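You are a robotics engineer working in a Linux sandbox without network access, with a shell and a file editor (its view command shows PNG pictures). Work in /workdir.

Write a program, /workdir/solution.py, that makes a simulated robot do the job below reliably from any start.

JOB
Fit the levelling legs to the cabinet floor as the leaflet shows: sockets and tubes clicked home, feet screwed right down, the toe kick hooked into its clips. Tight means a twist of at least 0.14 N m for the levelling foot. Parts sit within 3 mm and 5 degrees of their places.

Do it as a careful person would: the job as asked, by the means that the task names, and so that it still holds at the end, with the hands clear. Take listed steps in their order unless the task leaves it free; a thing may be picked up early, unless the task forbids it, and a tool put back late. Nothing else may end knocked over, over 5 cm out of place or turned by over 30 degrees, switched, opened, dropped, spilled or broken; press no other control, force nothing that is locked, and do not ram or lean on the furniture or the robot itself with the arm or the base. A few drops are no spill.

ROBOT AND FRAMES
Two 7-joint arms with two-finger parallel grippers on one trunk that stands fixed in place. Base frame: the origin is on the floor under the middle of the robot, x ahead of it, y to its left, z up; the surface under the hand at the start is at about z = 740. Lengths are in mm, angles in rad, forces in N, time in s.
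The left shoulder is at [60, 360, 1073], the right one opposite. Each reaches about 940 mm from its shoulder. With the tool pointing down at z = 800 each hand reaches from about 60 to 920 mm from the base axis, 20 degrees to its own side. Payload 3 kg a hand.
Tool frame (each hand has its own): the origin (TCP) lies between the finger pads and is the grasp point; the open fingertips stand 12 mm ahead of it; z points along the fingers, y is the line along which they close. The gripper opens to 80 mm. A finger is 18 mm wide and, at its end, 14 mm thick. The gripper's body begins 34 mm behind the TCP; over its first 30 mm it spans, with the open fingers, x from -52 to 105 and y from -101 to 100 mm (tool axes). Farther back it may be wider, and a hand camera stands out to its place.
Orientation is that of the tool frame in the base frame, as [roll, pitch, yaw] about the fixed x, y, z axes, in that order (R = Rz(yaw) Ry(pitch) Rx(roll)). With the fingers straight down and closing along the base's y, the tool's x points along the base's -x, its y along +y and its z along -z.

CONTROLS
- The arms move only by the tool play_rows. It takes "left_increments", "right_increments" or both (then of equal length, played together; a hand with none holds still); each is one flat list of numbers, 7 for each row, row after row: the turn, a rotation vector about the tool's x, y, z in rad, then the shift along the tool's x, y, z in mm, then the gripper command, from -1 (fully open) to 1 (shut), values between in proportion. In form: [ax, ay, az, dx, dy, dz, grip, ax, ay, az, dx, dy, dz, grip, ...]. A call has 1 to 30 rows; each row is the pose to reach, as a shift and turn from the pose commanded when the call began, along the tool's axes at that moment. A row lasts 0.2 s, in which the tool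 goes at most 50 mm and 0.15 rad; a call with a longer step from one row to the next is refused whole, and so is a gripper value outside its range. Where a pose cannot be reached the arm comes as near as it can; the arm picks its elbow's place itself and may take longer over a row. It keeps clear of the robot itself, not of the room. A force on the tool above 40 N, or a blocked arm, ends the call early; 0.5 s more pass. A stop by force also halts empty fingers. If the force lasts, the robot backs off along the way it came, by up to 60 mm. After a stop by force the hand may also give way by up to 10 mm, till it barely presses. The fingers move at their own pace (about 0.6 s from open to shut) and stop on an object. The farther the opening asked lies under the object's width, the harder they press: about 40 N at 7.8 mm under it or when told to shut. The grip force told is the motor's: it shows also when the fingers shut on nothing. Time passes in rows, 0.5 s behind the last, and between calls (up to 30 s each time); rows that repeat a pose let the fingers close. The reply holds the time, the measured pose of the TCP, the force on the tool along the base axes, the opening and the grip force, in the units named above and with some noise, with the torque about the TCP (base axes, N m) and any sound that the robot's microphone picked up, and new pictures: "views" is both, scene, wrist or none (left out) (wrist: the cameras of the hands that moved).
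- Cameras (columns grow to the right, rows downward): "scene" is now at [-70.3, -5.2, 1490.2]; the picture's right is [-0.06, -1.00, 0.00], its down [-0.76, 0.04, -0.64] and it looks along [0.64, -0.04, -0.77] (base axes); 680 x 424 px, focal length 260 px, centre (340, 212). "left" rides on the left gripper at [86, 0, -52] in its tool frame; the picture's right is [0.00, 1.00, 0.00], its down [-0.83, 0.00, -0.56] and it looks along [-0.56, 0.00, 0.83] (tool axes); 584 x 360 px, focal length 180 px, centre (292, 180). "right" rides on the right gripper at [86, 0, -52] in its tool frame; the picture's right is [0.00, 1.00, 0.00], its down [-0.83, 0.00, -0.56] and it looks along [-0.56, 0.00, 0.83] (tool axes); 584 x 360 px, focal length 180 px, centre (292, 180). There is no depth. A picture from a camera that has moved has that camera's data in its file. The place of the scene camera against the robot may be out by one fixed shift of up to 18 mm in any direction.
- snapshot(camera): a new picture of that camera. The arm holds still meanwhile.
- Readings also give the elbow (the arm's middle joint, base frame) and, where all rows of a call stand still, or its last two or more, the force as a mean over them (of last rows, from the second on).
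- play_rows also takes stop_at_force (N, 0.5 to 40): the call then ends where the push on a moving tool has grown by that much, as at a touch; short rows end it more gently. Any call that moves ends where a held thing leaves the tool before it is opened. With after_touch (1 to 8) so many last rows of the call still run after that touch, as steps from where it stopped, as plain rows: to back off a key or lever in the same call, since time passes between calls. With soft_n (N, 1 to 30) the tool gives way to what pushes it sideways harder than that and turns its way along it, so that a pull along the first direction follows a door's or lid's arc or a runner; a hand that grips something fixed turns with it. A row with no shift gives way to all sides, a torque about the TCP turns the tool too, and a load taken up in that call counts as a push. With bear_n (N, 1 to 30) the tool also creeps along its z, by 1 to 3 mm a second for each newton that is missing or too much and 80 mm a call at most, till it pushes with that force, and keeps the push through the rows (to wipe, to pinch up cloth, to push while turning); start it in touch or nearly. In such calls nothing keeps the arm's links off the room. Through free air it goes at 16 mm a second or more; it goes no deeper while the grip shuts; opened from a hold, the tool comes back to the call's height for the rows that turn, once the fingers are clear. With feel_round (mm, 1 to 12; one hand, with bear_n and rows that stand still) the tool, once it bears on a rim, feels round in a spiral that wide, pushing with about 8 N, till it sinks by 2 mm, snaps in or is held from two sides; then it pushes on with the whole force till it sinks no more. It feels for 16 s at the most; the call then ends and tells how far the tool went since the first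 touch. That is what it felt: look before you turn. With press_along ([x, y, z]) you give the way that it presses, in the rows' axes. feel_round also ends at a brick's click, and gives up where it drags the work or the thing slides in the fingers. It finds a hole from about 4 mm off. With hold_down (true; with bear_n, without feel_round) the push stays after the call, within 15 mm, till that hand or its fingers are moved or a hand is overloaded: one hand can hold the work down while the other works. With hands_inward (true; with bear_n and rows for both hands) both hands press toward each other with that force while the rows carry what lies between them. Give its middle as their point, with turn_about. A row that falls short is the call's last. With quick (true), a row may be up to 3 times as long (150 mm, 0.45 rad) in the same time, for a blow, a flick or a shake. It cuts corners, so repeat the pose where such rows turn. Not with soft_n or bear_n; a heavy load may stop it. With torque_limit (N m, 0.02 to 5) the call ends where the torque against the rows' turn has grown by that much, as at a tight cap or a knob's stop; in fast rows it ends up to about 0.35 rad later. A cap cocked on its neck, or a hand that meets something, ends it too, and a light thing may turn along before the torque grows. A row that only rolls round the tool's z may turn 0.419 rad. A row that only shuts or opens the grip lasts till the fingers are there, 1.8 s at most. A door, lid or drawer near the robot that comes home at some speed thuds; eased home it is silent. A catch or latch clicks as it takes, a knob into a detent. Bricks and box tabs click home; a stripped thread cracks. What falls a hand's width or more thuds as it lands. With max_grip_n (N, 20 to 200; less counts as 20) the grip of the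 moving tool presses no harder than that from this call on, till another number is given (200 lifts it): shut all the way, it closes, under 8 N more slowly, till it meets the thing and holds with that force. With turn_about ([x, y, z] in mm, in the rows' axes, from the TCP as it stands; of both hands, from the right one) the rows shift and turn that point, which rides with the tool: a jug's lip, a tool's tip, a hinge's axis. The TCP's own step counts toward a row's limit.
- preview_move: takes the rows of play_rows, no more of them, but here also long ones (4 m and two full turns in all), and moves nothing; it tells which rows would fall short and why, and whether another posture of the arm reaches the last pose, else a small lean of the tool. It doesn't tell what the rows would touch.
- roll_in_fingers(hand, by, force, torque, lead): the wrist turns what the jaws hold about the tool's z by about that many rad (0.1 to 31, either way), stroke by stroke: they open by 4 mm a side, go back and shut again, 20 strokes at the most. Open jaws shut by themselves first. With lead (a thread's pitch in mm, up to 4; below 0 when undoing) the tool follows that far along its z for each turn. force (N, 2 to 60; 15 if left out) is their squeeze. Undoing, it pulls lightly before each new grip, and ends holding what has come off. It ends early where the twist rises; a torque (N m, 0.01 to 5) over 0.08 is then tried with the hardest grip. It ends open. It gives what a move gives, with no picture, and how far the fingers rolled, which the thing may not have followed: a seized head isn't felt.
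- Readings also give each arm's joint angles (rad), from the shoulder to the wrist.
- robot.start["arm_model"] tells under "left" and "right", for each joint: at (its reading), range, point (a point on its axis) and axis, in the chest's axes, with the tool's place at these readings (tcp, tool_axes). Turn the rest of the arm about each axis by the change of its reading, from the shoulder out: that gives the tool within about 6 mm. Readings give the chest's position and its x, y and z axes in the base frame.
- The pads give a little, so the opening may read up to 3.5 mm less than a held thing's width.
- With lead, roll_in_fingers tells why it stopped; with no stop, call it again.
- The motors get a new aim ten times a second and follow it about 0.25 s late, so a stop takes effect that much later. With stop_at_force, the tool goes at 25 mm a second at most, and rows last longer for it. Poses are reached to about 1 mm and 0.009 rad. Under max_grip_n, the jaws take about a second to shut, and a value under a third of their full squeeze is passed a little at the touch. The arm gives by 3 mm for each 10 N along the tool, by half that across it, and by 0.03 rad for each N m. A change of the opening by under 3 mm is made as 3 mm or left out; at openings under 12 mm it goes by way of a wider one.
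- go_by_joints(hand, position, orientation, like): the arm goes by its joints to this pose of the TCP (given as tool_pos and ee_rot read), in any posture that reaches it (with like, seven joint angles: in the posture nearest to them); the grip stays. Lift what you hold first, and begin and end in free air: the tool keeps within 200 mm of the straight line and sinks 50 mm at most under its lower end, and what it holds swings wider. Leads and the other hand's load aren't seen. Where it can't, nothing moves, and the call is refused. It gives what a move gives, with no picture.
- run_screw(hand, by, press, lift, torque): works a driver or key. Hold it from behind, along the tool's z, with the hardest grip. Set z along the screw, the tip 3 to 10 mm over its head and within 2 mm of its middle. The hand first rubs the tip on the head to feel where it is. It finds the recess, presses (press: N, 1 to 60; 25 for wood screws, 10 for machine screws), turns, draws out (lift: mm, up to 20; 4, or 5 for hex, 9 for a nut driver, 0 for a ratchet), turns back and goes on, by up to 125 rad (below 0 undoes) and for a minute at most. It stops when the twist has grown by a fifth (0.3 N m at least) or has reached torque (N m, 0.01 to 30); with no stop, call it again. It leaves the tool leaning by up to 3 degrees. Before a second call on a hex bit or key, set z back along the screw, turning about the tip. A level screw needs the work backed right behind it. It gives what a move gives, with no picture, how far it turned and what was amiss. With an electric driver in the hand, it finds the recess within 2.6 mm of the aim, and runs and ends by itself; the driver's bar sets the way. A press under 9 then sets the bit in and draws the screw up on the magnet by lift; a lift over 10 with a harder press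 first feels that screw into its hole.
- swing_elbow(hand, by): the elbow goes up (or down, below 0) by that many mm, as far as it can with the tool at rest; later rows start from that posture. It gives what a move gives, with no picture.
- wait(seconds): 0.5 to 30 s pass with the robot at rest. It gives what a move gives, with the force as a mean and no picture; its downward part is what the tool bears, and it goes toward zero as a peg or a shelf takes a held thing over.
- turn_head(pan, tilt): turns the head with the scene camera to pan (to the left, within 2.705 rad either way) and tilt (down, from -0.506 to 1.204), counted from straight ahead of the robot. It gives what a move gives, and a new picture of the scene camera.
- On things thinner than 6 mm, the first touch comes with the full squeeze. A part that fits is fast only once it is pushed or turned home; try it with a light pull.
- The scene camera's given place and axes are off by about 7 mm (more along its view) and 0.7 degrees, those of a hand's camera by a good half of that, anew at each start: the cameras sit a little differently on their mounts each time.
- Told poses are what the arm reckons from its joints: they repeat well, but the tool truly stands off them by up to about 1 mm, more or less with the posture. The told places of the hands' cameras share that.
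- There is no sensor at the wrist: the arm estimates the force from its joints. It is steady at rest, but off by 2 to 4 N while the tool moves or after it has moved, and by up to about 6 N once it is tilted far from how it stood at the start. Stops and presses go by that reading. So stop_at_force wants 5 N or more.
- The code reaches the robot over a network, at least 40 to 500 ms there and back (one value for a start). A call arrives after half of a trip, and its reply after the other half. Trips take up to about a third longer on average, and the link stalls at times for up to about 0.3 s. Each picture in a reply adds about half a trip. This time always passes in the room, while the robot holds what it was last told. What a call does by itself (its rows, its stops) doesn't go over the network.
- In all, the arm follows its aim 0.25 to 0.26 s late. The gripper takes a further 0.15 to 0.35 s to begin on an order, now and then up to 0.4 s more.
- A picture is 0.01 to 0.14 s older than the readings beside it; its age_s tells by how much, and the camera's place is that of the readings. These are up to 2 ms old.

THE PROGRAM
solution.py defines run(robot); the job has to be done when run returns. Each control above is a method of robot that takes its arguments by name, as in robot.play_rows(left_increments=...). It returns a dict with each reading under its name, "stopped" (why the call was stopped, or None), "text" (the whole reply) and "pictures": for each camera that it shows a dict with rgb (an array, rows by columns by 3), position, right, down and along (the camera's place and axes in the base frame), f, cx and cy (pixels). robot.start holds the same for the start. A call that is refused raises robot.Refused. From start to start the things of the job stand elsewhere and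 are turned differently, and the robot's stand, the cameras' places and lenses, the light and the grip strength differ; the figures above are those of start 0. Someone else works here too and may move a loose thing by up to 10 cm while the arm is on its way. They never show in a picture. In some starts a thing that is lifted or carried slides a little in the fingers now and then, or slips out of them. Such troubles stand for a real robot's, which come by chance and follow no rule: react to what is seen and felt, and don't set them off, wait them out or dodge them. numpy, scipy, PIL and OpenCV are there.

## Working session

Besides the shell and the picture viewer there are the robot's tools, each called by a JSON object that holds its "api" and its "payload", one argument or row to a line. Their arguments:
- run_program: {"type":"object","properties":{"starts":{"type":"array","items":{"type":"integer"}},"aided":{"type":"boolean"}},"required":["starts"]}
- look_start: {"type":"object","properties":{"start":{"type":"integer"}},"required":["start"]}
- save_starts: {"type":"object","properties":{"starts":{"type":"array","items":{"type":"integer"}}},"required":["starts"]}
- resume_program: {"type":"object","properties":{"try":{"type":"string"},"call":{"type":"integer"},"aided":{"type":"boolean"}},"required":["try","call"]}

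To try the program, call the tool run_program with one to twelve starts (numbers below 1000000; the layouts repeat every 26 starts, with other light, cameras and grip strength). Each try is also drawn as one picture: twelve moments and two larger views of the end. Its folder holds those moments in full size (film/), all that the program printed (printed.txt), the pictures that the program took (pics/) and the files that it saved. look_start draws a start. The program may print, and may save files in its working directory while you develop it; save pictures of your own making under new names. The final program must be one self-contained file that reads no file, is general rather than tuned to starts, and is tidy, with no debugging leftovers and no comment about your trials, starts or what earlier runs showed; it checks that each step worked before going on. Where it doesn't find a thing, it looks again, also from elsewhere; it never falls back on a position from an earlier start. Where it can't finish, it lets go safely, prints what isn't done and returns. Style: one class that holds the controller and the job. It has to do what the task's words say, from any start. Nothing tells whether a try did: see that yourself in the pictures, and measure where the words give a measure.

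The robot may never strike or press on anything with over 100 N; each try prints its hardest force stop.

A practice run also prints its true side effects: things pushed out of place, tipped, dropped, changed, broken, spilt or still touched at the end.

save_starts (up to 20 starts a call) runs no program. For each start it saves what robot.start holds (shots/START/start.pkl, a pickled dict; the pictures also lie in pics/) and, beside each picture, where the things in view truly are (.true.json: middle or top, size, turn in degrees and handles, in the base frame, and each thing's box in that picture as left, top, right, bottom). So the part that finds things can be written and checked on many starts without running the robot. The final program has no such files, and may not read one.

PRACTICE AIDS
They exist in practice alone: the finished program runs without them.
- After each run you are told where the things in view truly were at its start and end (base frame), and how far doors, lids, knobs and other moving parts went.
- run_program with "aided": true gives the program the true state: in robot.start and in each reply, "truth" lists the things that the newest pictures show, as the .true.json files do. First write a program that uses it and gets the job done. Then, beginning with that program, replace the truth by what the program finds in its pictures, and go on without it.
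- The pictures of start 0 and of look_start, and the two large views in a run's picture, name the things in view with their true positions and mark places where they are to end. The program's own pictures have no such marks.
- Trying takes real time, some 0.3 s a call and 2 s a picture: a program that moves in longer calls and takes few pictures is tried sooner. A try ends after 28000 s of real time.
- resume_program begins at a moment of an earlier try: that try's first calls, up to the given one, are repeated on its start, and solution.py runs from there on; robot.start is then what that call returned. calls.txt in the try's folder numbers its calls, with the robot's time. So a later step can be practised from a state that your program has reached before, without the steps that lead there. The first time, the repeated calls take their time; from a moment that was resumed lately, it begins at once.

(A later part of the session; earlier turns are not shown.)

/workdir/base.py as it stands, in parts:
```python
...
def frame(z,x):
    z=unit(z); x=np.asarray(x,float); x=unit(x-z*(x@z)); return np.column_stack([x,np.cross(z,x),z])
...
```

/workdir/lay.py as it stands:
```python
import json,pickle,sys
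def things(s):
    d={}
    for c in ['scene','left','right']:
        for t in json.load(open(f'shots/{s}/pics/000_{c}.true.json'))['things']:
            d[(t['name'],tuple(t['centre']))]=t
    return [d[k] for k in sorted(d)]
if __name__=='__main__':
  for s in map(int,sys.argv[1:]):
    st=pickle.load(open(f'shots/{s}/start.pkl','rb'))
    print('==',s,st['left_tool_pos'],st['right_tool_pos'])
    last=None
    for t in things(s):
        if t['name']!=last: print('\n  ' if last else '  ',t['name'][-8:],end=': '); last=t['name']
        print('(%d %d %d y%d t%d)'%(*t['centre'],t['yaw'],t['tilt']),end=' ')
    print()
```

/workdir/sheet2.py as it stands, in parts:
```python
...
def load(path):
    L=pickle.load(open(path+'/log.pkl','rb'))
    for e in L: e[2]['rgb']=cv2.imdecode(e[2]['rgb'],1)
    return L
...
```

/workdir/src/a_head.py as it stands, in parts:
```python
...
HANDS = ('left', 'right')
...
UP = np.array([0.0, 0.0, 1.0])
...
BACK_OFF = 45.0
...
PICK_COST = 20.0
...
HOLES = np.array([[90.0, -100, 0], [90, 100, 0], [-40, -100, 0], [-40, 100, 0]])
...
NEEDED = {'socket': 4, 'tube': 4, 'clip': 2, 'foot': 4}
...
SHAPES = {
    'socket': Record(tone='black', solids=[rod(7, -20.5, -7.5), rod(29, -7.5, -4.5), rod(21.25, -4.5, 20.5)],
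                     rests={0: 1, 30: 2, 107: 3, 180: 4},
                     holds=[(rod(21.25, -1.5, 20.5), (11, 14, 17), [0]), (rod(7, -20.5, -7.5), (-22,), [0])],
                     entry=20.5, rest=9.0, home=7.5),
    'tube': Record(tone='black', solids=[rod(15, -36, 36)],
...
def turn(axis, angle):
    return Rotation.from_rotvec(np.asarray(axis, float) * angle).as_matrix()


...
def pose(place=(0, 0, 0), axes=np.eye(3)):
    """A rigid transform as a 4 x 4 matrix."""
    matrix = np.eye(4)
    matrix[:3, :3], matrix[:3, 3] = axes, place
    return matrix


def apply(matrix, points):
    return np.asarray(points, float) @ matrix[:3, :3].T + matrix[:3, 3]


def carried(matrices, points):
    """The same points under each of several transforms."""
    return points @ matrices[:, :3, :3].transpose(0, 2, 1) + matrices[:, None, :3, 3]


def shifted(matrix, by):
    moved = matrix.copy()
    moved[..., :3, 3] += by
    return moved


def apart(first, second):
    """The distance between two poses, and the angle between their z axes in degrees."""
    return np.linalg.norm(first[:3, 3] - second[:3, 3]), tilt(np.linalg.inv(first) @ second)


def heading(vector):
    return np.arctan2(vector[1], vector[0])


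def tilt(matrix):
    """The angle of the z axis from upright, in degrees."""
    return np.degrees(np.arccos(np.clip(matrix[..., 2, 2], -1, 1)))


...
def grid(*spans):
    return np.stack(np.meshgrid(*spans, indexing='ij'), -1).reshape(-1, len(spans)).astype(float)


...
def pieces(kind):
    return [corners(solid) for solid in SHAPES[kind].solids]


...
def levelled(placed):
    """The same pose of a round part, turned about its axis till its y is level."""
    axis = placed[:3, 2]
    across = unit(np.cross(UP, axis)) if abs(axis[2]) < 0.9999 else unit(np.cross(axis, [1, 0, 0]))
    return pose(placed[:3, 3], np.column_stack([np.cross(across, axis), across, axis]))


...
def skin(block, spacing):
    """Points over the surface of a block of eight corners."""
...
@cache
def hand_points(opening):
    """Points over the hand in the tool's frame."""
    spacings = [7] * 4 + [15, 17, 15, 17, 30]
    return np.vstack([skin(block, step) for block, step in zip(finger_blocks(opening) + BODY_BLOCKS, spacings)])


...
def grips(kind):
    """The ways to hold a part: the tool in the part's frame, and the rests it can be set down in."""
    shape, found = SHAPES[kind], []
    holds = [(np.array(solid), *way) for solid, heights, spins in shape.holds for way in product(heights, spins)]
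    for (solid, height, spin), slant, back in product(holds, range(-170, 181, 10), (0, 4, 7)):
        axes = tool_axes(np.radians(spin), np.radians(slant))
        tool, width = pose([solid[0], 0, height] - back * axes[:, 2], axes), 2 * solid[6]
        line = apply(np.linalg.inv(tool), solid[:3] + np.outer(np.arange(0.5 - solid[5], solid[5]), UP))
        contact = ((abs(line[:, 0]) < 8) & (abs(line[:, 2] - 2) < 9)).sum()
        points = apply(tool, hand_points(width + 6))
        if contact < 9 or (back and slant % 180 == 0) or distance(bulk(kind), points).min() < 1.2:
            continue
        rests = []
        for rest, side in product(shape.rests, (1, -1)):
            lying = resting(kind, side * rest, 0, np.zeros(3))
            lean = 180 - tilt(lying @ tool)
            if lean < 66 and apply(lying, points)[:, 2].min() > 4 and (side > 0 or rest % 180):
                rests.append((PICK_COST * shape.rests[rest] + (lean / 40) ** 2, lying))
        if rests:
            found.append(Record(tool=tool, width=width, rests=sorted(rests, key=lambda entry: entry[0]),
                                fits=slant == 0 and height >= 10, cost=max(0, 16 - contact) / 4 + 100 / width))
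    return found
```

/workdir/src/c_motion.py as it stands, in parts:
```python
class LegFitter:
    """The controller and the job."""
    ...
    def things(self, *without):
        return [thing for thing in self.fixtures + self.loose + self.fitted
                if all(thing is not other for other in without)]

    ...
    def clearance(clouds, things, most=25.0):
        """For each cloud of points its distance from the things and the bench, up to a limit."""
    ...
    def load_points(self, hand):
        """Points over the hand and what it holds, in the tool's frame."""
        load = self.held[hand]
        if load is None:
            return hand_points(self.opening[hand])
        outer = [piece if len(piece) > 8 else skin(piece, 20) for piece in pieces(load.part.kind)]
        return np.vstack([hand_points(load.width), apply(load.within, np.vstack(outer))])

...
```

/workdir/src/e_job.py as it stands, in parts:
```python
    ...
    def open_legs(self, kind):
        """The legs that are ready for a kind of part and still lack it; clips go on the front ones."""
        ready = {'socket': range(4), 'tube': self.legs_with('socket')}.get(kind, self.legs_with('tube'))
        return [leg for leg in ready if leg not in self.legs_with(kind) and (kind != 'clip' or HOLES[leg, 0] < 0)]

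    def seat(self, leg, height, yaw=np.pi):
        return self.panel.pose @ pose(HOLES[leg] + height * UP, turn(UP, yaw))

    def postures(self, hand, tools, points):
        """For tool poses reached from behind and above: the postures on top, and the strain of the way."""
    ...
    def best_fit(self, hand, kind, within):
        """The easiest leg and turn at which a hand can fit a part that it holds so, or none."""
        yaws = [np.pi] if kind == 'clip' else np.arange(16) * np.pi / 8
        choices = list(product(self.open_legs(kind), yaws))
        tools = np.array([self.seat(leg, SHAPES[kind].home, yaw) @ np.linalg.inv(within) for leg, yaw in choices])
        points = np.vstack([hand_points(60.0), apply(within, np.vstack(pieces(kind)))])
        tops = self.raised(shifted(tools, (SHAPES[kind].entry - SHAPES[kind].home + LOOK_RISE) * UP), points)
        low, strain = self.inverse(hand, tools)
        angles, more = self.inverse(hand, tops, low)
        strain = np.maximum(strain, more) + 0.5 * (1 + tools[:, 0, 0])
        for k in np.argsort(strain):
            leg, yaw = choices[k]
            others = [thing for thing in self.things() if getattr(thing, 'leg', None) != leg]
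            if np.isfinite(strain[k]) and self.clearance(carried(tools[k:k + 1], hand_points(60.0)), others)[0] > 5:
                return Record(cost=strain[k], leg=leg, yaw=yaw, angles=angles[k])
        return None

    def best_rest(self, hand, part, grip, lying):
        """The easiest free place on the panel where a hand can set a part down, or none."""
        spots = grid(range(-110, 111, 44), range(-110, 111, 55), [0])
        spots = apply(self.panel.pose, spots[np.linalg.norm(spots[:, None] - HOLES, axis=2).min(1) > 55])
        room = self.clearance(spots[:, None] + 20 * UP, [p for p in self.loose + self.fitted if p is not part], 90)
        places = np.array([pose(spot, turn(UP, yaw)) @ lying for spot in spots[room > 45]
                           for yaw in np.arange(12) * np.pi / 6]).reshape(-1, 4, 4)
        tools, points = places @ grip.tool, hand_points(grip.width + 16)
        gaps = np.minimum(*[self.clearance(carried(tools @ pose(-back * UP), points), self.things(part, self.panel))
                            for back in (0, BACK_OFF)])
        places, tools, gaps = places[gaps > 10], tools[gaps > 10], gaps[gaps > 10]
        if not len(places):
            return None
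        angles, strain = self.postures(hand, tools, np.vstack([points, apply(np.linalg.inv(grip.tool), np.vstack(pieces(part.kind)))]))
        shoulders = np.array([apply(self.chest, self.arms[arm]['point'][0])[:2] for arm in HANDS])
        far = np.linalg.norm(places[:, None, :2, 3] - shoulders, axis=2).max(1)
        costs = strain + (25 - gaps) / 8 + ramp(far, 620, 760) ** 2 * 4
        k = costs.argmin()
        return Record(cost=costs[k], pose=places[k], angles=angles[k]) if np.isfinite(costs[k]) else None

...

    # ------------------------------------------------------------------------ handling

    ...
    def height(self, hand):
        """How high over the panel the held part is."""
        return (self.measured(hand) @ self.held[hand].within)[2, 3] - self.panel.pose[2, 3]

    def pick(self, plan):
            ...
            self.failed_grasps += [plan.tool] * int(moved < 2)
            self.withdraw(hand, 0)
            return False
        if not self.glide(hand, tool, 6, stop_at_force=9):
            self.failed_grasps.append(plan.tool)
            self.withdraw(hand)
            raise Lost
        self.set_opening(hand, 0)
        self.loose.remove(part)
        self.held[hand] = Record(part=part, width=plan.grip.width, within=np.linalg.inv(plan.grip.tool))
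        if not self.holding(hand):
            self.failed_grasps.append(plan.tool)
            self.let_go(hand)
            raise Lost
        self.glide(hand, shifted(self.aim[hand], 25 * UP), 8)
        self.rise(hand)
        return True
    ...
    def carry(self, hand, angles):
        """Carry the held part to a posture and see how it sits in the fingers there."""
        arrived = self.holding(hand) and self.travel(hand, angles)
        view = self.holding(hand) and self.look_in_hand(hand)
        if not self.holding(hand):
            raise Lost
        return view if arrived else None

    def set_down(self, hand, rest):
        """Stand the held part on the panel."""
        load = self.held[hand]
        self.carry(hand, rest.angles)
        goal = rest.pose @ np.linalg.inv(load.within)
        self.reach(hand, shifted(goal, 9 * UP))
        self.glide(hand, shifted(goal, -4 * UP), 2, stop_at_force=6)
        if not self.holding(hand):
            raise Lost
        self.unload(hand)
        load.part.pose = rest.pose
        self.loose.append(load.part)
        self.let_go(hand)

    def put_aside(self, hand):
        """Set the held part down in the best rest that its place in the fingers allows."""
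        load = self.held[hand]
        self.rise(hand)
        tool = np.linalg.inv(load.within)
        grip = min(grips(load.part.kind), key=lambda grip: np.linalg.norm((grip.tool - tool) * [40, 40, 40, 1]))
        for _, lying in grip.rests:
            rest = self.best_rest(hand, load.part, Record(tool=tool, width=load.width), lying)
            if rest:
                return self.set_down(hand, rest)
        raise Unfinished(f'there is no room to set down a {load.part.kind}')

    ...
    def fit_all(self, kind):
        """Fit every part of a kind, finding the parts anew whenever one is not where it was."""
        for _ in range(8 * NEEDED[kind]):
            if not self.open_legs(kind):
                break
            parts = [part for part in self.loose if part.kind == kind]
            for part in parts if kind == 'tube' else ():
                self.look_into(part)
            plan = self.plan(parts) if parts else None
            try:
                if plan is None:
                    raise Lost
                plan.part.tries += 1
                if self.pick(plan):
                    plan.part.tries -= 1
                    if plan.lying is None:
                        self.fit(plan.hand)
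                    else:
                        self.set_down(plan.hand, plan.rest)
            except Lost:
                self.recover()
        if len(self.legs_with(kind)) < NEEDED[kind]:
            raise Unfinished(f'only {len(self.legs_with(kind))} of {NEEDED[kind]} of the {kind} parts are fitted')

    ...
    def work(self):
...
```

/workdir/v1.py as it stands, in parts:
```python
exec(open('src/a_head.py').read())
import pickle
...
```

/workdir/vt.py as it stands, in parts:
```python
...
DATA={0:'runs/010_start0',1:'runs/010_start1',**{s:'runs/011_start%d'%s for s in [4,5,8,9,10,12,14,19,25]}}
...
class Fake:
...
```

View /workdir/tmp/a.png

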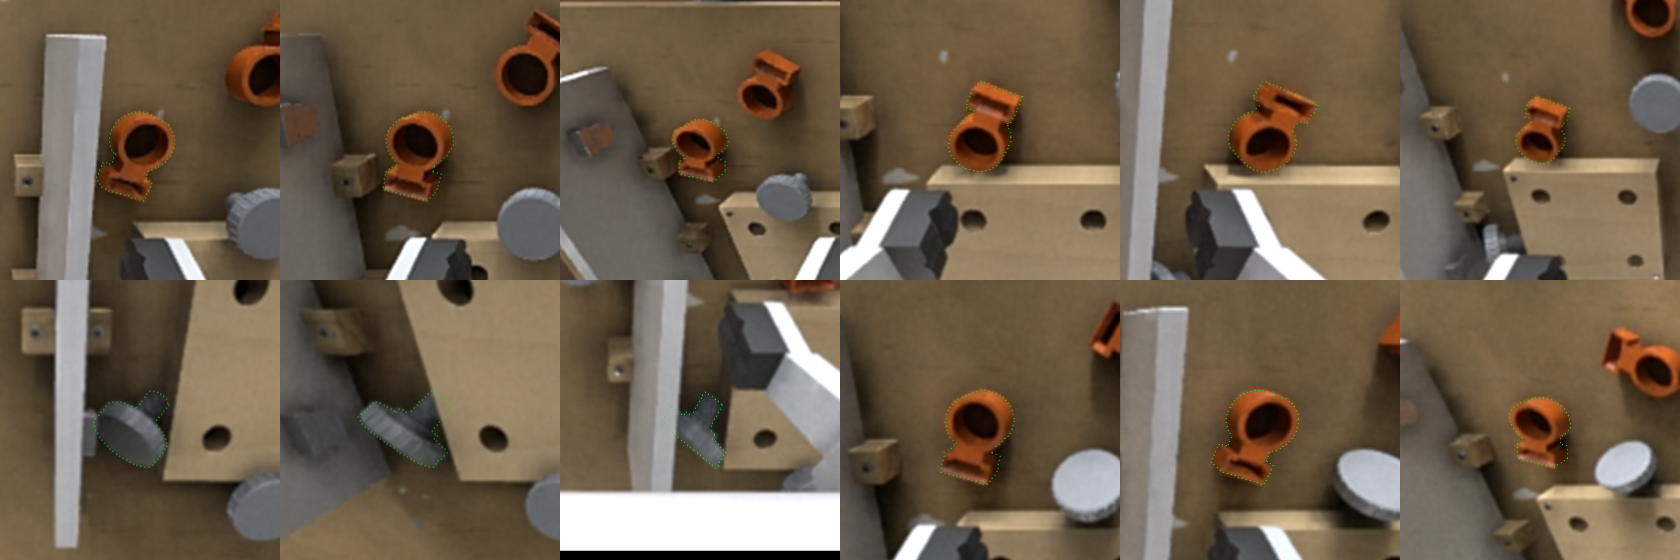

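```bash
cd /workdir && python3 - <<'EOF'
import re
def sub(path,old,new,count=1):
    s=open(path).read(); assert old in s,(path,old); open(path,'w').write(s.replace(old,new,count))
A='src/a_head.py'; E='src/e_job.py'; D='src/d_see.py'
sub(A,"""                rests.append((PICK_COST * shape.rests[rest] + (lean / 40) ** 2, lying))
        if rests:
            found.append(Record(tool=tool, width=width, rests=sorted(rests, key=lambda entry: entry[0]),
                                fits=slant == 0 and height >= 10, cost=max(0, 16 - contact) / 4 + 100 / width))
""","""                picks = shape.rests[rest]
                rests.append(Record(pose=lying, picks=picks, cost=PICK_COST * picks + (lean / 40) ** 2))
        rests.sort(key=lambda rest: rest.cost)
        if rests:
            found.append(Record(tool=tool, width=width, rests=rests, cost=max(0, 16 - contact) / 4 + 100 / width,
                                picks=0 if slant == 0 and height >= 10 else rests[0].picks))
""")
sub(A,'''"""The ways to hold a part: the tool in the part's frame, and the rests it can be set down in."""''',
 '''"""The ways to hold a part: the tool in its frame, the rests it can be left in, and the picks still to come."""''')
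s=open(E).read()
a=s.index("    def best_rest("); b=s.index("    # ------------------------------------------------------------------------ handling")
s=s[:a]+'''    def best_rest(self, hand, part, grip, rest):
        """The easiest free place on the panel where a hand can leave a part for a better pick, or none."""
        spots = grid(range(-110, 111, 44), range(-110, 111, 55), [0])
        spots = apply(self.panel.pose, spots[np.linalg.norm(spots[:, None] - HOLES, axis=2).min(1) > 55])
        others = self.things(part, self.panel)
        spots = spots[self.clearance(spots[:, None] + 30 * UP, others, 90) > 40]
        places = np.array([pose(spot, turn(UP, yaw)) @ rest.pose for spot in spots
                           for yaw in np.arange(12) * np.pi / 6]).reshape(-1, 4, 4)
        tools = places @ grip.tool
        points = np.vstack([hand_points(grip.width + 16), apply(np.linalg.inv(grip.tool), skin_of(part.kind))])
        gaps = np.min([self.clearance(carried(tools @ pose(-back * UP), points), others) for back in (0, BACK_OFF)], 0)
        places, tools, gaps = places[gaps > 10], tools[gaps > 10], gaps[gaps > 10]
        if not len(places):
            return None
        angles, strain = self.postures(hand, tools, points)
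        costs = strain + (25 - gaps) / 8
        for k in np.argsort(costs)[:60]:
            if np.isfinite(costs[k]) and self.leads_on(part, places[k], rest.picks):
                return Record(cost=costs[k], pose=places[k], angles=angles[k])
        return None

    def leads_on(self, part, placed, picks):
        """Whether a part left at a pose is easy to take in a grip with fewer picks to come."""
        better = [grip for grip in grips(part.kind) if grip.picks < picks]
        tools = np.array([grasp.tool for grasp in self.grasps(part, placed, better) if grasp.gap > 3.9])
        return len(tools) and any(self.postures(hand, tools, hand_points(80.0))[1].min() < 2 for hand in HANDS)

    def leeway(self, part, tools, opening, most):
        """The room round the open hand on its way to each of some tool poses and up from them."""
        gaps = np.where((tilt(tools) > 114) & (abs(tools[:, 2, 1]) < 0.55), most, 0.0)
        for back, rise in ((0, 0), (18, 0), (BACK_OFF, 0), (0, 20), (0, 50), (BACK_OFF, 25), (BACK_OFF, 60)):
            live = np.flatnonzero(gaps > 2)
            clouds = carried(shifted(tools[live] @ pose(-back * UP), rise * UP), hand_points(opening))
            gaps[live] = np.minimum(gaps[live], self.clearance(clouds, self.things(part), 12))
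        return gaps

    def risk(self, part, tool, gap):
        """The cost of a grasp for being tight, slanted or like one that has failed."""
        again = sum(np.linalg.norm(tool - failed, axis=0)[:3].max() < 0.45 and apart(tool, failed)[0] < 30
                    for failed in self.failed_grasps)
        return ((12 - gap) / 3.2) ** 2 + ((180 - tilt(tool)) / 40) ** 2 + 6 * tool[2, 1] ** 2 + 5 * again + 3 * part.tries

    def grasps(self, part, placed, among):
        """The grasps of a part at a pose, in some grips, that the room round it allows."""
        frames = [placed] if part.kind == 'clip' else [levelled(placed) @ pose(axes=turn(UP, spin))
                                                       for spin in np.arange(24) * np.pi / 12]
        found = []
        for width, play in product({grip.width for grip in among}, (11, 24)):
            choices = [(grip, frame @ grip.tool) for grip in among if grip.width == width for frame in frames]
            gaps = self.leeway(part, np.array([tool for _, tool in choices]), width + play, play / 2)
            found += [Record(part=part, grip=grip, tool=tool, opening=width + play, gap=gap,
                             cost=grip.cost + self.risk(part, tool, gap))
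                      for (grip, tool), gap in zip(choices, gaps) if gap > 2]
        return found

    def plan(self, parts):
        """The best next pick among some parts of a kind: to fit one, or to set one down better."""
        kind, plans = parts[0].kind, []
        grasps = [grasp for part in parts for grasp in self.grasps(part, part.pose, grips(kind))]
        for hand in HANDS:
            fits = {id(grip): self.best_fit(hand, kind, np.linalg.inv(grip.tool))
                    for grip in grips(kind) if not grip.picks}
            best = {}
            for grasp in grasps:
                fit = fits.get(id(grasp.grip))
                for rest in [None] if fit else grasp.grip.rests[:2]:
                    cost = grasp.cost + (rest or fit).cost
                    key = (id(grasp.part), rest and rest.picks, *np.round(grasp.tool[:3, 1:3], 2).ravel())
                    if key not in best or cost < best[key].cost:
                        best[key] = Record(**{**vars(grasp), 'cost': cost}, hand=hand, rest=rest)
            if best:
                choices = list(best.values())
                angles, strain = self.postures(hand, np.array([plan.tool for plan in choices]), hand_points(80.0))
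                for plan, posture, cost in zip(choices, angles, strain):
                    plan.angles, plan.cost = posture, plan.cost + cost
                plans += [plan for plan in choices if np.isfinite(plan.cost)]
        chosen, places = None, {}
        for plan in sorted(plans, key=lambda plan: plan.cost):
            if chosen and plan.cost > chosen.cost - 1:
                break
            if plan.rest:
                key = (plan.hand, id(plan.rest))
                if key not in places:
                    places[key] = self.best_rest(plan.hand, plan.part, plan.grip, plan.rest)
                plan.place = places[key]
                plan.cost += plan.place.cost if plan.place else np.inf
            if np.isfinite(plan.cost) and (chosen is None or plan.cost < chosen.cost):
                chosen = plan
        return chosen

'''+s[b:]
s=s.replace("self.loose.remove(part)","self.loose = [other for other in self.loose if other is not part]")
s=s.replace("""        for _, lying in grip.rests:
            rest = self.best_rest(hand, load.part, Record(tool=tool, width=load.width), lying)
            if rest:
                return self.set_down(hand, rest)""","""        for rest in grip.rests:
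            place = self.best_rest(hand, load.part, Record(tool=tool, width=load.width), rest)
            if place:
                return self.set_down(hand, place)""")
s=s.replace("""                    if plan.lying is None:
                        self.fit(plan.hand)
                    else:
                        self.set_down(plan.hand, plan.rest)""","""                    if plan.rest:
                        self.set_down(plan.hand, plan.place)
                    else:
                        self.fit(plan.hand)""")
s=s.replace("def set_down(self, hand, rest):","def set_down(self, hand, place):").replace("self.carry(hand, rest.angles)\n        goal = rest.pose @","self.carry(hand, place.angles)\n        goal = place.pose @").replace("load.part.pose = rest.pose","load.part.pose = place.pose")
s=s.replace("apply(within, np.vstack(pieces(kind)))])","apply(within, skin_of(kind))])")
open(E,'w').write(s)
sub(A,'''@cache
def hand_points(''','''@cache
def skin_of(kind):
    """Points over a thing in its own frame."""
    return np.vstack([piece if len(piece) > 8 else skin(piece, 15) for piece in pieces(kind)])


@cache
def hand_points(''')
sub('src/c_motion.py',"""        outer = [piece if len(piece) > 8 else skin(piece, 20) for piece in pieces(load.part.kind)]
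        return np.vstack([hand_points(load.width), apply(load.within, np.vstack(outer))])""","""        return np.vstack([hand_points(load.width), apply(load.within, skin_of(load.part.kind))])""")
EOF
cat > p1.py <<'EOF'
exec(open('vt.py').read())
for s in ([int(a) for a in sys.argv[1:]] or DATA):
    S=LegFitter(Fake(s)); S.fixtures,S.loose=pickle.load(open('tmp/found%d.pkl'%s,'rb')); S.panel=S.fixtures[0]
    print('==',s); t0=time.time()
    for kind in NEEDED:
        out=[]
        for _ in range(14):
            if not S.open_legs(kind): break
            p=S.plan([q for q in S.loose if q.kind==kind])
            if p is None: out.append('NONE'); break
            txt='%s%d/%d g%d c%.0f'%(p.hand[0],tilt(p.part.pose),180-tilt(p.tool),p.gap,p.cost)
            if p.rest is None:
                f=S.best_fit(p.hand,kind,np.linalg.inv(p.grip.tool)); S.loose=[q for q in S.loose if q is not p.part]
                S.fitted.append(Record(kind=kind,leg=f.leg,pose=S.seat(f.leg,SHAPES[kind].home))); out.append(txt+'>L%d'%f.leg)
            else:
                p.part.pose=p.place.pose; out.append(txt+'>r%d/%d'%(tilt(p.rest.pose),180-tilt(p.rest.pose@p.grip.tool)))
        print('  ',kind,' | '.join(out))
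    print('   %.0fs'%(time.time()-t0),flush=True)
EOF
export OMP_NUM_THREADS=1 OPENBLAS_NUM_THREADS=1; (python3 p1.py 0 1 5 > tmp/a.txt 2>&1 & python3 p1.py 12 19 25 > tmp/b.txt 2>&1; wait); cat tmp/a.txt tmp/b.txt
```

```text
== 0
   socket l2/2 g12 c2>L1 | l2/2 g12 c2>L2 | l2/2 g10 c3>L3 | l20/10 g12 c22>r0/9 | r0/0 g12 c2>L0
   tube l90/40 g11 c26>r0/50 | l0/0 g12 c3>L1 | l93/43 g9 c27>r0/50 | l0/0 g12 c3>L2 | r84/24 g2 c36>r0/59 | r0/0 g12 c3>L0 | l89/0 g12 c43>r89/0 | r89/30 g6 c30>r0/59 | r0/0 g12 c3>L3
   clip r0/0 g11 c4>L3 | l0/39 g3 c35>r0/39 | l0/0 g6 c6>L2
   foot r2/2 g12 c3>L0 | r6/6 g7 c5>L3 | l60/30 g12 c25>r0/30 | l0/0 g12 c3>L1 | r58/25 g4 c34>r0/59 | l0/0 g12 c3>L2
   65s
== 1
   socket l2/2 g12 c2>L1 | l3/3 g11 c3>L2 | l30/30 g9 c4>L3 | l2/47 g12 c27>r0/50 | r0/0 g12 c2>L0
   tube l86/36 g12 c26>r0/50 | r0/0 g12 c4>L0 | l92/32 g8 c27>r0/59 | r0/0 g12 c3>L3 | l90/40 g2 c35>r0/50 | r0/0 g12 c3>L2 | l85/4 g12 c43>r89/0 | l89/30 g6 c30>r0/59 | l0/0 g12 c3>L1
   clip r0/0 g10 c4>L3 | r0/9 g12 c24>r0/9 | l0/0 g7 c6>L2
   foot r2/2 g11 c3>L0 | r1/1 g12 c3>L3 | r1/8 g12 c23>r0/9 | r0/0 g12 c3>L2 | r1/9 g12 c23>r0/9 | l0/0 g12 c3>L1
   72s
== 5
   socket l1/1 g11 c3>L1 | l30/30 g12 c3>L3 | l1/8 g12 c23>r0/9 | l0/0 g12 c2>L2 | l30/0 g12 c23>r0/30 | r0/0 g12 c2>L0
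   tube l91/31 g9 c27>r0/59 | l0/0 g12 c3>L3 | l89/0 g12 c43>r89/0 | r89/30 g6 c30>r0/59 | l0/0 g12 c3>L1 | l92/2 g12 c43>r89/0 | l89/30 g6 c30>r0/59 | l0/0 g12 c3>L2 | l89/0 g12 c43>r89/0 | l89/30 g6 c30>r0/59 | r0/0 g12 c3>L0
   clip r0/0 g12 c4>L2 | r0/0 g10 c4>L3
   foot r9/9 g6 c6>L2 | r2/2 g5 c7>L3 | r3/21 g12 c24>r0/20 | l0/0 g12 c3>L1 | NONE
   66s
== 12
   socket l2/2 g12 c2>L3 | r1/1 g11 c3>L1 | l2/2 g12 c22>r0/0 | r0/0 g12 c2>L0 | l2/7 g10 c23>r0/9 | r0/0 g12 c2>L2
   tube r2/2 g12 c3>L1 | l86/36 g7 c28>r0/50 | r0/0 g12 c3>L0 | l91/1 g12 c43>r89/0 | r89/30 g6 c30>r0/59 | l0/0 g12 c3>L3 | l93/23 g9 c45>r89/19 | l89/30 g6 c30>r0/59 | r0/0 g12 c3>L2
   clip r0/0 g12 c4>L3 | r0/0 g6 c7>L2
   foot r1/1 g12 c3>L1 | r1/1 g12 c3>L0 | r0/0 g9 c3>L3 | r0/29 g12 c25>r0/30 | r0/0 g12 c3>L2
   75s
== 19
   socket l1/1 g11 c3>L1 | l30/30 g12 c3>L2 | r29/29 g9 c4>L3 | l30/10 g12 c23>r0/20 | r0/0 g12 c2>L0
   tube l1/1 g12 c3>L1 | l93/43 g9 c27>r0/50 | r0/0 g12 c3>L2 | l90/0 g12 c43>r89/0 | r89/30 g6 c30>r0/59 | r0/0 g12 c3>L3 | r90/0 g5 c47>r89/0 | l89/30 g6 c30>r0/59 | r0/0 g12 c3>L0
   clip l0/0 g12 c4>L2 | r0/0 g6 c7>L3
   foot r1/1 g12 c3>L2 | r1/1 g12 c3>L3 | r1/1 g2 c12>L0 | r0/40 g11 c27>r0/39 | l0/0 g7 c5>L1
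   60s
== 25
   socket l1/1 g12 c2>L3 | l2/2 g11 c3>L2 | l1/1 g11 c3>L1 | l30/30 g12 c3>L0
   tube l90/30 g11 c27>r0/59 | l0/0 g12 c3>L3 | r89/29 g5 c30>r0/59 | l0/0 g12 c3>L2 | l89/29 g12 c26>r0/59 | l0/0 g12 c3>L1 | l90/0 g11 c43>r89/0 | r89/30 g6 c30>r0/59 | l0/0 g12 c3>L0
   clip r1/1 g7 c6>L3 | r0/0 g12 c4>L2
   foot r0/0 g12 c3>L3 | r5/5 g11 c3>L0 | l59/59 g2 c15>L2 | r57/7 g10 c26>r0/50 | l0/0 g12 c3>L1
   63s
```

```bash
cd /workdir && cat > hook.py <<'EOF'


# ======================================================================== development hook
import pickle, time, traceback, base64, zlib
np.set_printoptions(precision=1, suppress=True, linewidth=200)
RESUME = None
class Spy:
    def __init__(s, r):
        s.r = r; s.start = r.start; s.Refused = r.Refused; s.n = 0; s.t = 0; s.truth = None; s.trace = open('trace.txt', 'w')
    def __getattr__(s, name):
        f = getattr(s.r, name)
        def g(**kw):
            s.n += 1
            try: rep = f(**kw)
            except s.r.Refused as e:
                print('   REFUSED', s.n, name, str(e)[:200]); raise
            s.t = rep.get('time', s.t)
            if name == 'snapshot': s.truth = rep.get('truth')
            else:
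                h = kw.get('hand') or ('left' if 'left_increments' in kw else 'right' if 'right_increments' in kw else getattr(s, 'h', 'left')); s.h = h
                extra = [l for l in rep['text'].split('\n') if l and not l.startswith(('left_', 'right_', 'chest', 'head', 'time', 'left joints', 'right joints'))]
                opt = {k: v for k, v in kw.items() if k in ('bear_n', 'feel_round', 'stop_at_force', 'by', 'torque')}
                inc = kw.get(h + '_increments')
                line = '%d %.0fs %s %s %s %s -> %s F%s w%.1f %s' % (s.n, s.t, name, h[0], opt or '', '%dx%s' % (len(inc) // 7, np.array(inc[-4:])) if inc else '', rep[h + '_tool_pos'], rep[h + '_ft_force'], rep[h + '_width'], extra or '')
                print(line, file=s.trace, flush=True)
                if (rep['stopped'] and not opt) or any(w in rep['text'] for w in ('thud', 'crack', 'fell short', 'short of')): print('   !!', line[:420])
            return rep
        return g
VIEWS = []
def _err(S, kind, placed):
    T = [t for t in (S.robot.truth or []) if t['name'].endswith(kind if kind != 'kick' else 'board')]
    if not T: return ''
    c = apply(placed, [10.3, 0, 0]) if kind == 'clip' else apply(placed, [0, 5, 0]) if kind == 'kick' else placed[:3, 3]
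    t = min(T, key=lambda t: np.linalg.norm(c - t['centre']))
    e = 'err%s dt%.0f' % (c - t['centre'], tilt(placed) - t['tilt'])
    if kind == 'clip': e += ' dyaw%.0f' % ((np.degrees(heading(placed[:3, 0])) - t['yaw'] + 270) % 360 - 180)
    return e
def _wrap(name, after=None, before=None):
    if not hasattr(LegFitter, name): return
    f = getattr(LegFitter, name)
    def g(S, *a, **k):
        if before: before(S, *a)
        t0 = time.process_time()
        try: r = f(S, *a, **k)
        except Lost:
            print('  [%d] %s LOST' % (S.robot.n, name)); raise
        if after:
            m = after(S, r, *a)
            if m is not None:
                m = '  [%d %.0fs] %s %s' % (S.robot.n, S.robot.t, name, m); print(m, flush=True); print(m, file=S.robot.trace, flush=True)
        return r
    setattr(LegFitter, name, g)
def _keep(S, v, hand):
    VIEWS.append(dict(n=S.robot.n, hand=hand, told=v.told, f=v.f, centre=v.centre, tool=v.tool, width=v.width, offset=S.offset[hand].copy(),
                      jpg=cv2.imencode('.png', v.raw)[1], truth=S.robot.truth))
def _dump(S, *a):
    pickle.dump({k: v for k, v in vars(S).items() if k != 'robot'}, open('state_%04d.pkl' % S.robot.n, 'wb'))
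def _pl(S, p, *a):
    if p is None: return 'NONE'
    return '%s %s at%s t%d lean%d gap%d cost%.0f -> %s' % (p.hand, p.part.kind, p.part.pose[:3, 3].round(), tilt(p.part.pose), 180 - tilt(p.tool), p.gap, p.cost,
        'rest t%d lean%d at%s' % (tilt(p.rest.pose), 180 - tilt(p.place.pose @ p.grip.tool), p.place.pose[:2, 3].round()) if p.rest else 'fit')
_wrap('look', lambda S, v, hand: _keep(S, v, hand))
_wrap('plan', _pl, _dump)
_wrap('hang_kick', lambda S, r: str(r), _dump)
_wrap('find_parts', lambda S, r, v: ' '.join('%s%d' % (p.kind[0], tilt(p.pose)) + ('v%.0f' % p.vote if p.kind == 'tube' else '') for p in r), _dump)
_wrap('calibrate', lambda S, r, h: '%s off%s mount%s panel%s' % (h, S.offset[h], S.mount[h] * [1, 1, 1, 1e3, 1e3, 1e3], S.panel.pose[:3, 3]))
_wrap('confirm', lambda S, r, p, v: '%s %s t%d v%.1f %s' % (r, p.kind, tilt(p.pose), getattr(p, 'vote', 0), _err(S, p.kind, p.pose)))
_wrap('undisturbed', lambda S, r, v: None if r else 'False')
_wrap('pick', lambda S, r, p: None if r else 'False')
_wrap('travel', lambda S, r, *a: None if r else 'False')
_wrap('reach', lambda S, r, *a: None if r else 'False')
def _ih(S, r, h):
    L = S.held[h]
    if r is None: return 'None w%.1f' % S.state[h + '_width']
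    m = getattr(S, '_w0', np.eye(4)); d = apart(m, L.within)
    return 'moved %.1fmm %.1fdeg w%.1f %s' % (*d, S.state[h + '_width'], _err(S, L.part.kind, L.part.pose))
_wrap('look_in_hand', _ih, lambda S, h: setattr(S, '_w0', S.held[h].within))
_wrap('slide_in', lambda S, r, h, f: '%s leg%d h%.1f' % (r, f.leg, S.height(h)))
for _n in ('click_home', 'screw_down', 'put_aside', 'recover', 'square_clip', 'scoop'): _wrap(_n, lambda S, r, *a: str(r))
def run(robot):
    spy = Spy(robot)
    if RESUME:
        S = LegFitter.__new__(LegFitter); vars(S).update(pickle.loads(zlib.decompress(base64.b64decode(RESUME[1])))); S.robot = spy; spy.n = RESUME[0]
        LegFitter.survey_bench = lambda S: None
    else: S = LegFitter(spy)
    try: S.work()
    except Exception: traceback.print_exc(file=__import__('sys').stdout)
    _dump(S); pickle.dump(VIEWS, open('views.pkl', 'wb'))
    print('calls', spy.n, 'views', len(VIEWS), 'time %.0f' % spy.t, 'cpu %.0f' % time.process_time())
EOF
cat > build.sh <<'EOF'
#!/bin/bash
# build.sh [final | dev [state.pkl]]
cd /workdir
cat src/a_head.py src/b_vision.py src/c_motion.py src/d_see.py src/e_job.py > solution.py
if [ "$1" = dev ]; then
  cat hook.py >> solution.py
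  if [ -n "$2" ]; then python3 -c "
import sys,base64,zlib,re
p=sys.argv[1]; print('RESUME = (%d, %r)'%(int(re.search(r'state_(\d+)',p).group(1)),base64.b64encode(zlib.compress(open(p,'rb').read())).decode()))" $2 >> solution.py; fi
fi
python3 -m py_compile solution.py && wc -l solution.py
EOF
chmod +x build.sh; ./build.sh dev
```

```text
1457 solution.py
```

{"api": "run_program", "payload": {
  "starts": [0],
  "aided": true
}}

```text
start 0: the program ran to its end; ended at 2150 s after 1473 calls; force stops 2, the hardest at 40 N; side effects: none; picture: runs/012_start0/film.png
truly, at the start (base frame, mm): toe kick clip middle [487.0, -234.0, 749.0], turned -31.0 degrees; toe kick clip middle [547.0, -347.0, 749.0], turned 72.0 degrees; toe kick board middle [615.0, -430.0, 791.0], turned 0.0 degrees; leg socket middle [610.0, 414.0, 760.0], turned -52.0 degrees; leg tube middle [571.0, 297.0, 755.0], turned 104.0 degrees; levelling foot middle [588.0, -268.0, 757.0], turned -154.0 degrees; leg socket middle [641.0, 246.0, 766.0], turned -90.0 degrees; leg tube middle [424.0, 276.0, 755.0], turned 9.0 degrees; levelling foot middle [792.0, -161.0, 760.0], turned -77.0 degrees; leg socket middle [752.0, 411.0, 760.0], turned 44.0 degrees; leg tube middle [555.0, 221.0, 755.0], turned 172.0 degrees; levelling foot middle [770.0, -245.0, 762.0], turned -123.0 degrees; leg socket middle [780.0, 258.0, 761.0], turned -2.0 degrees; leg tube middle [487.0, 426.0, 755.0], turned -64.0 degrees; levelling foot middle [780.0, -373.0, 757.0], turned 103.0 degrees; cabinet floor panel middle [610.0, -10.0, 749.0], turned -90.0 degrees
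truly, at the end (base frame, mm): toe kick clip middle [560.0, 91.0, 795.0], turned -90.0 degrees; toe kick clip middle [616.0, -176.0, 760.0], turned 0.0 degrees; toe kick board middle [615.0, -430.0, 791.0], turned 0.0 degrees; leg socket middle [570.0, 92.0, 766.0], turned 77.0 degrees; leg tube middle [570.0, -108.0, 800.0], turned -105.0 degrees; levelling foot middle [588.0, -268.0, 757.0], turned -154.0 degrees; leg socket middle [570.0, -108.0, 766.0], turned -46.0 degrees; leg tube middle [570.0, 92.0, 800.0], turned 180.0 degrees; levelling foot middle [792.0, -161.0, 760.0], turned -77.0 degrees; leg socket middle [700.0, 92.0, 766.0], turned 167.0 degrees; leg tube middle [700.0, 92.0, 800.0], turned 17.0 degrees; levelling foot middle [770.0, -245.0, 762.0], turned -123.0 degrees; leg socket middle [700.0, -108.0, 766.0], turned 105.0 degrees; leg tube middle [700.0, -108.0, 800.0], turned 146.0 degrees; levelling foot middle [780.0, -373.0, 757.0], turned 103.0 degrees
 1.7] dt-23 dyaw-0
  [882] pick LOST
  [929 1426s] find_parts f1 f6 f60 f57 c0
  [929 1426s] recover None
  [929 1426s] plan right clip at[ 617. -165.  763.] t0 lean0 gap3 cost11 -> fit
  [937 1440s] confirm False clip t0 v0.0 err[-0.2  0.4  2.5] dt-22 dyaw-8
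  [937] pick LOST
  [984 1500s] find_parts f1 f60 f6 f59 c1
  [984 1500s] recover None
  [984 1500s] plan right clip at[ 618. -166.  763.] t1 lean1 gap3 cost11 -> fit
  [992 1514s] confirm False clip t1 v0.0 err[ 1.9 -0.2  2.2] dt-21 dyaw1
  [992] pick LOST
  [1039 1572s] find_parts f1 f60 f6 f57 c0
  [1039 1572s] recover None
  [1039 1572s] plan right clip at[ 617. -168.  763.] t0 lean0 gap3 cost10 -> fit
  [1047 1587s] confirm False clip t0 v0.0 err[ 1.4 -2.1  2.8] dt-22 dyaw1
  [1047] pick LOST
  [1094 1644s] find_parts f0 f6 f60 f58 c0
  [1094 1644s] recover None
  [1094 1644s] plan right clip at[ 618. -166.  761.] t0 lean0 gap2 cost14 -> fit
  [1102 1660s] confirm False clip t0 v0.0 err[0.7 0.2 1. ] dt-22 dyaw-9
  [1102] pick LOST
  [1149 1718s] find_parts f0 f6 f59 f58 c1
  [1149 1718s] recover None
  [1149 1718s] plan right clip at[ 617. -167.  763.] t1 lean1 gap4 cost10 -> fit
  [1157 1733s] confirm False clip t1 v0.0 err[ 1.5 -0.9  2.7] dt-22 dyaw1
  [1157] pick LOST
  [1204 1789s] find_parts f1 f60 f6 f57 c1
  [1204 1789s] recover None
  [1204 1789s] plan right clip at[ 617. -167.  763.] t1 lean1 gap3 cost11 -> fit
  [1212 1804s] confirm False clip t1 v0.0 err[-0.4 -1.   2.4] dt-22 dyaw-10
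  [1212] pick LOST
  [1259 1864s] find_parts f1 f59 f5 f59 c0
  [1259 1864s] recover None
  [1259 1864s] plan right clip at[ 618. -166.  764.] t0 lean0 gap4 cost9 -> fit
  [1267 1879s] confirm False clip t0 v0.0 err[-1.6  0.1  3.7] dt-23 dyaw-18
  [1267] pick LOST
  [1314 1933s] find_parts f1 f6 f59 f58 c0
  [1314 1933s] recover None
  [1314 1933s] plan right clip at[ 617. -168.  762.] t0 lean0 gap3 cost12 -> fit
  [1322 1947s] confirm False clip t0 v0.0 err[ 1.6 -2.   1.9] dt-22 dyaw1
  [1322] pick LOST
  [1369 2006s] find_parts f0 f6 f60 f58 c0
  [1369 2006s] recover None
  [1369 2006s] plan NONE
  [1415 2066s] find_parts f0 f59 f6 f58 c0
  [1415 2066s] recover None
  [1415 2066s] plan NONE
  [1461 2126s] find_parts f1 f60 f7 f58 c0
  [1461 2126s] recover None
  [1461 2126s] plan right clip at[ 617. -168.  763.] t0 lean0 gap3 cost11 -> fit
  [1469 2142s] confirm False clip t0 v0.0 err[ 1.4 -2.4  2.7] dt-22 dyaw0
  [1469] pick LOST
Not done: parts keep going missing
calls 1473 views 318 time 2150 cpu 138
```

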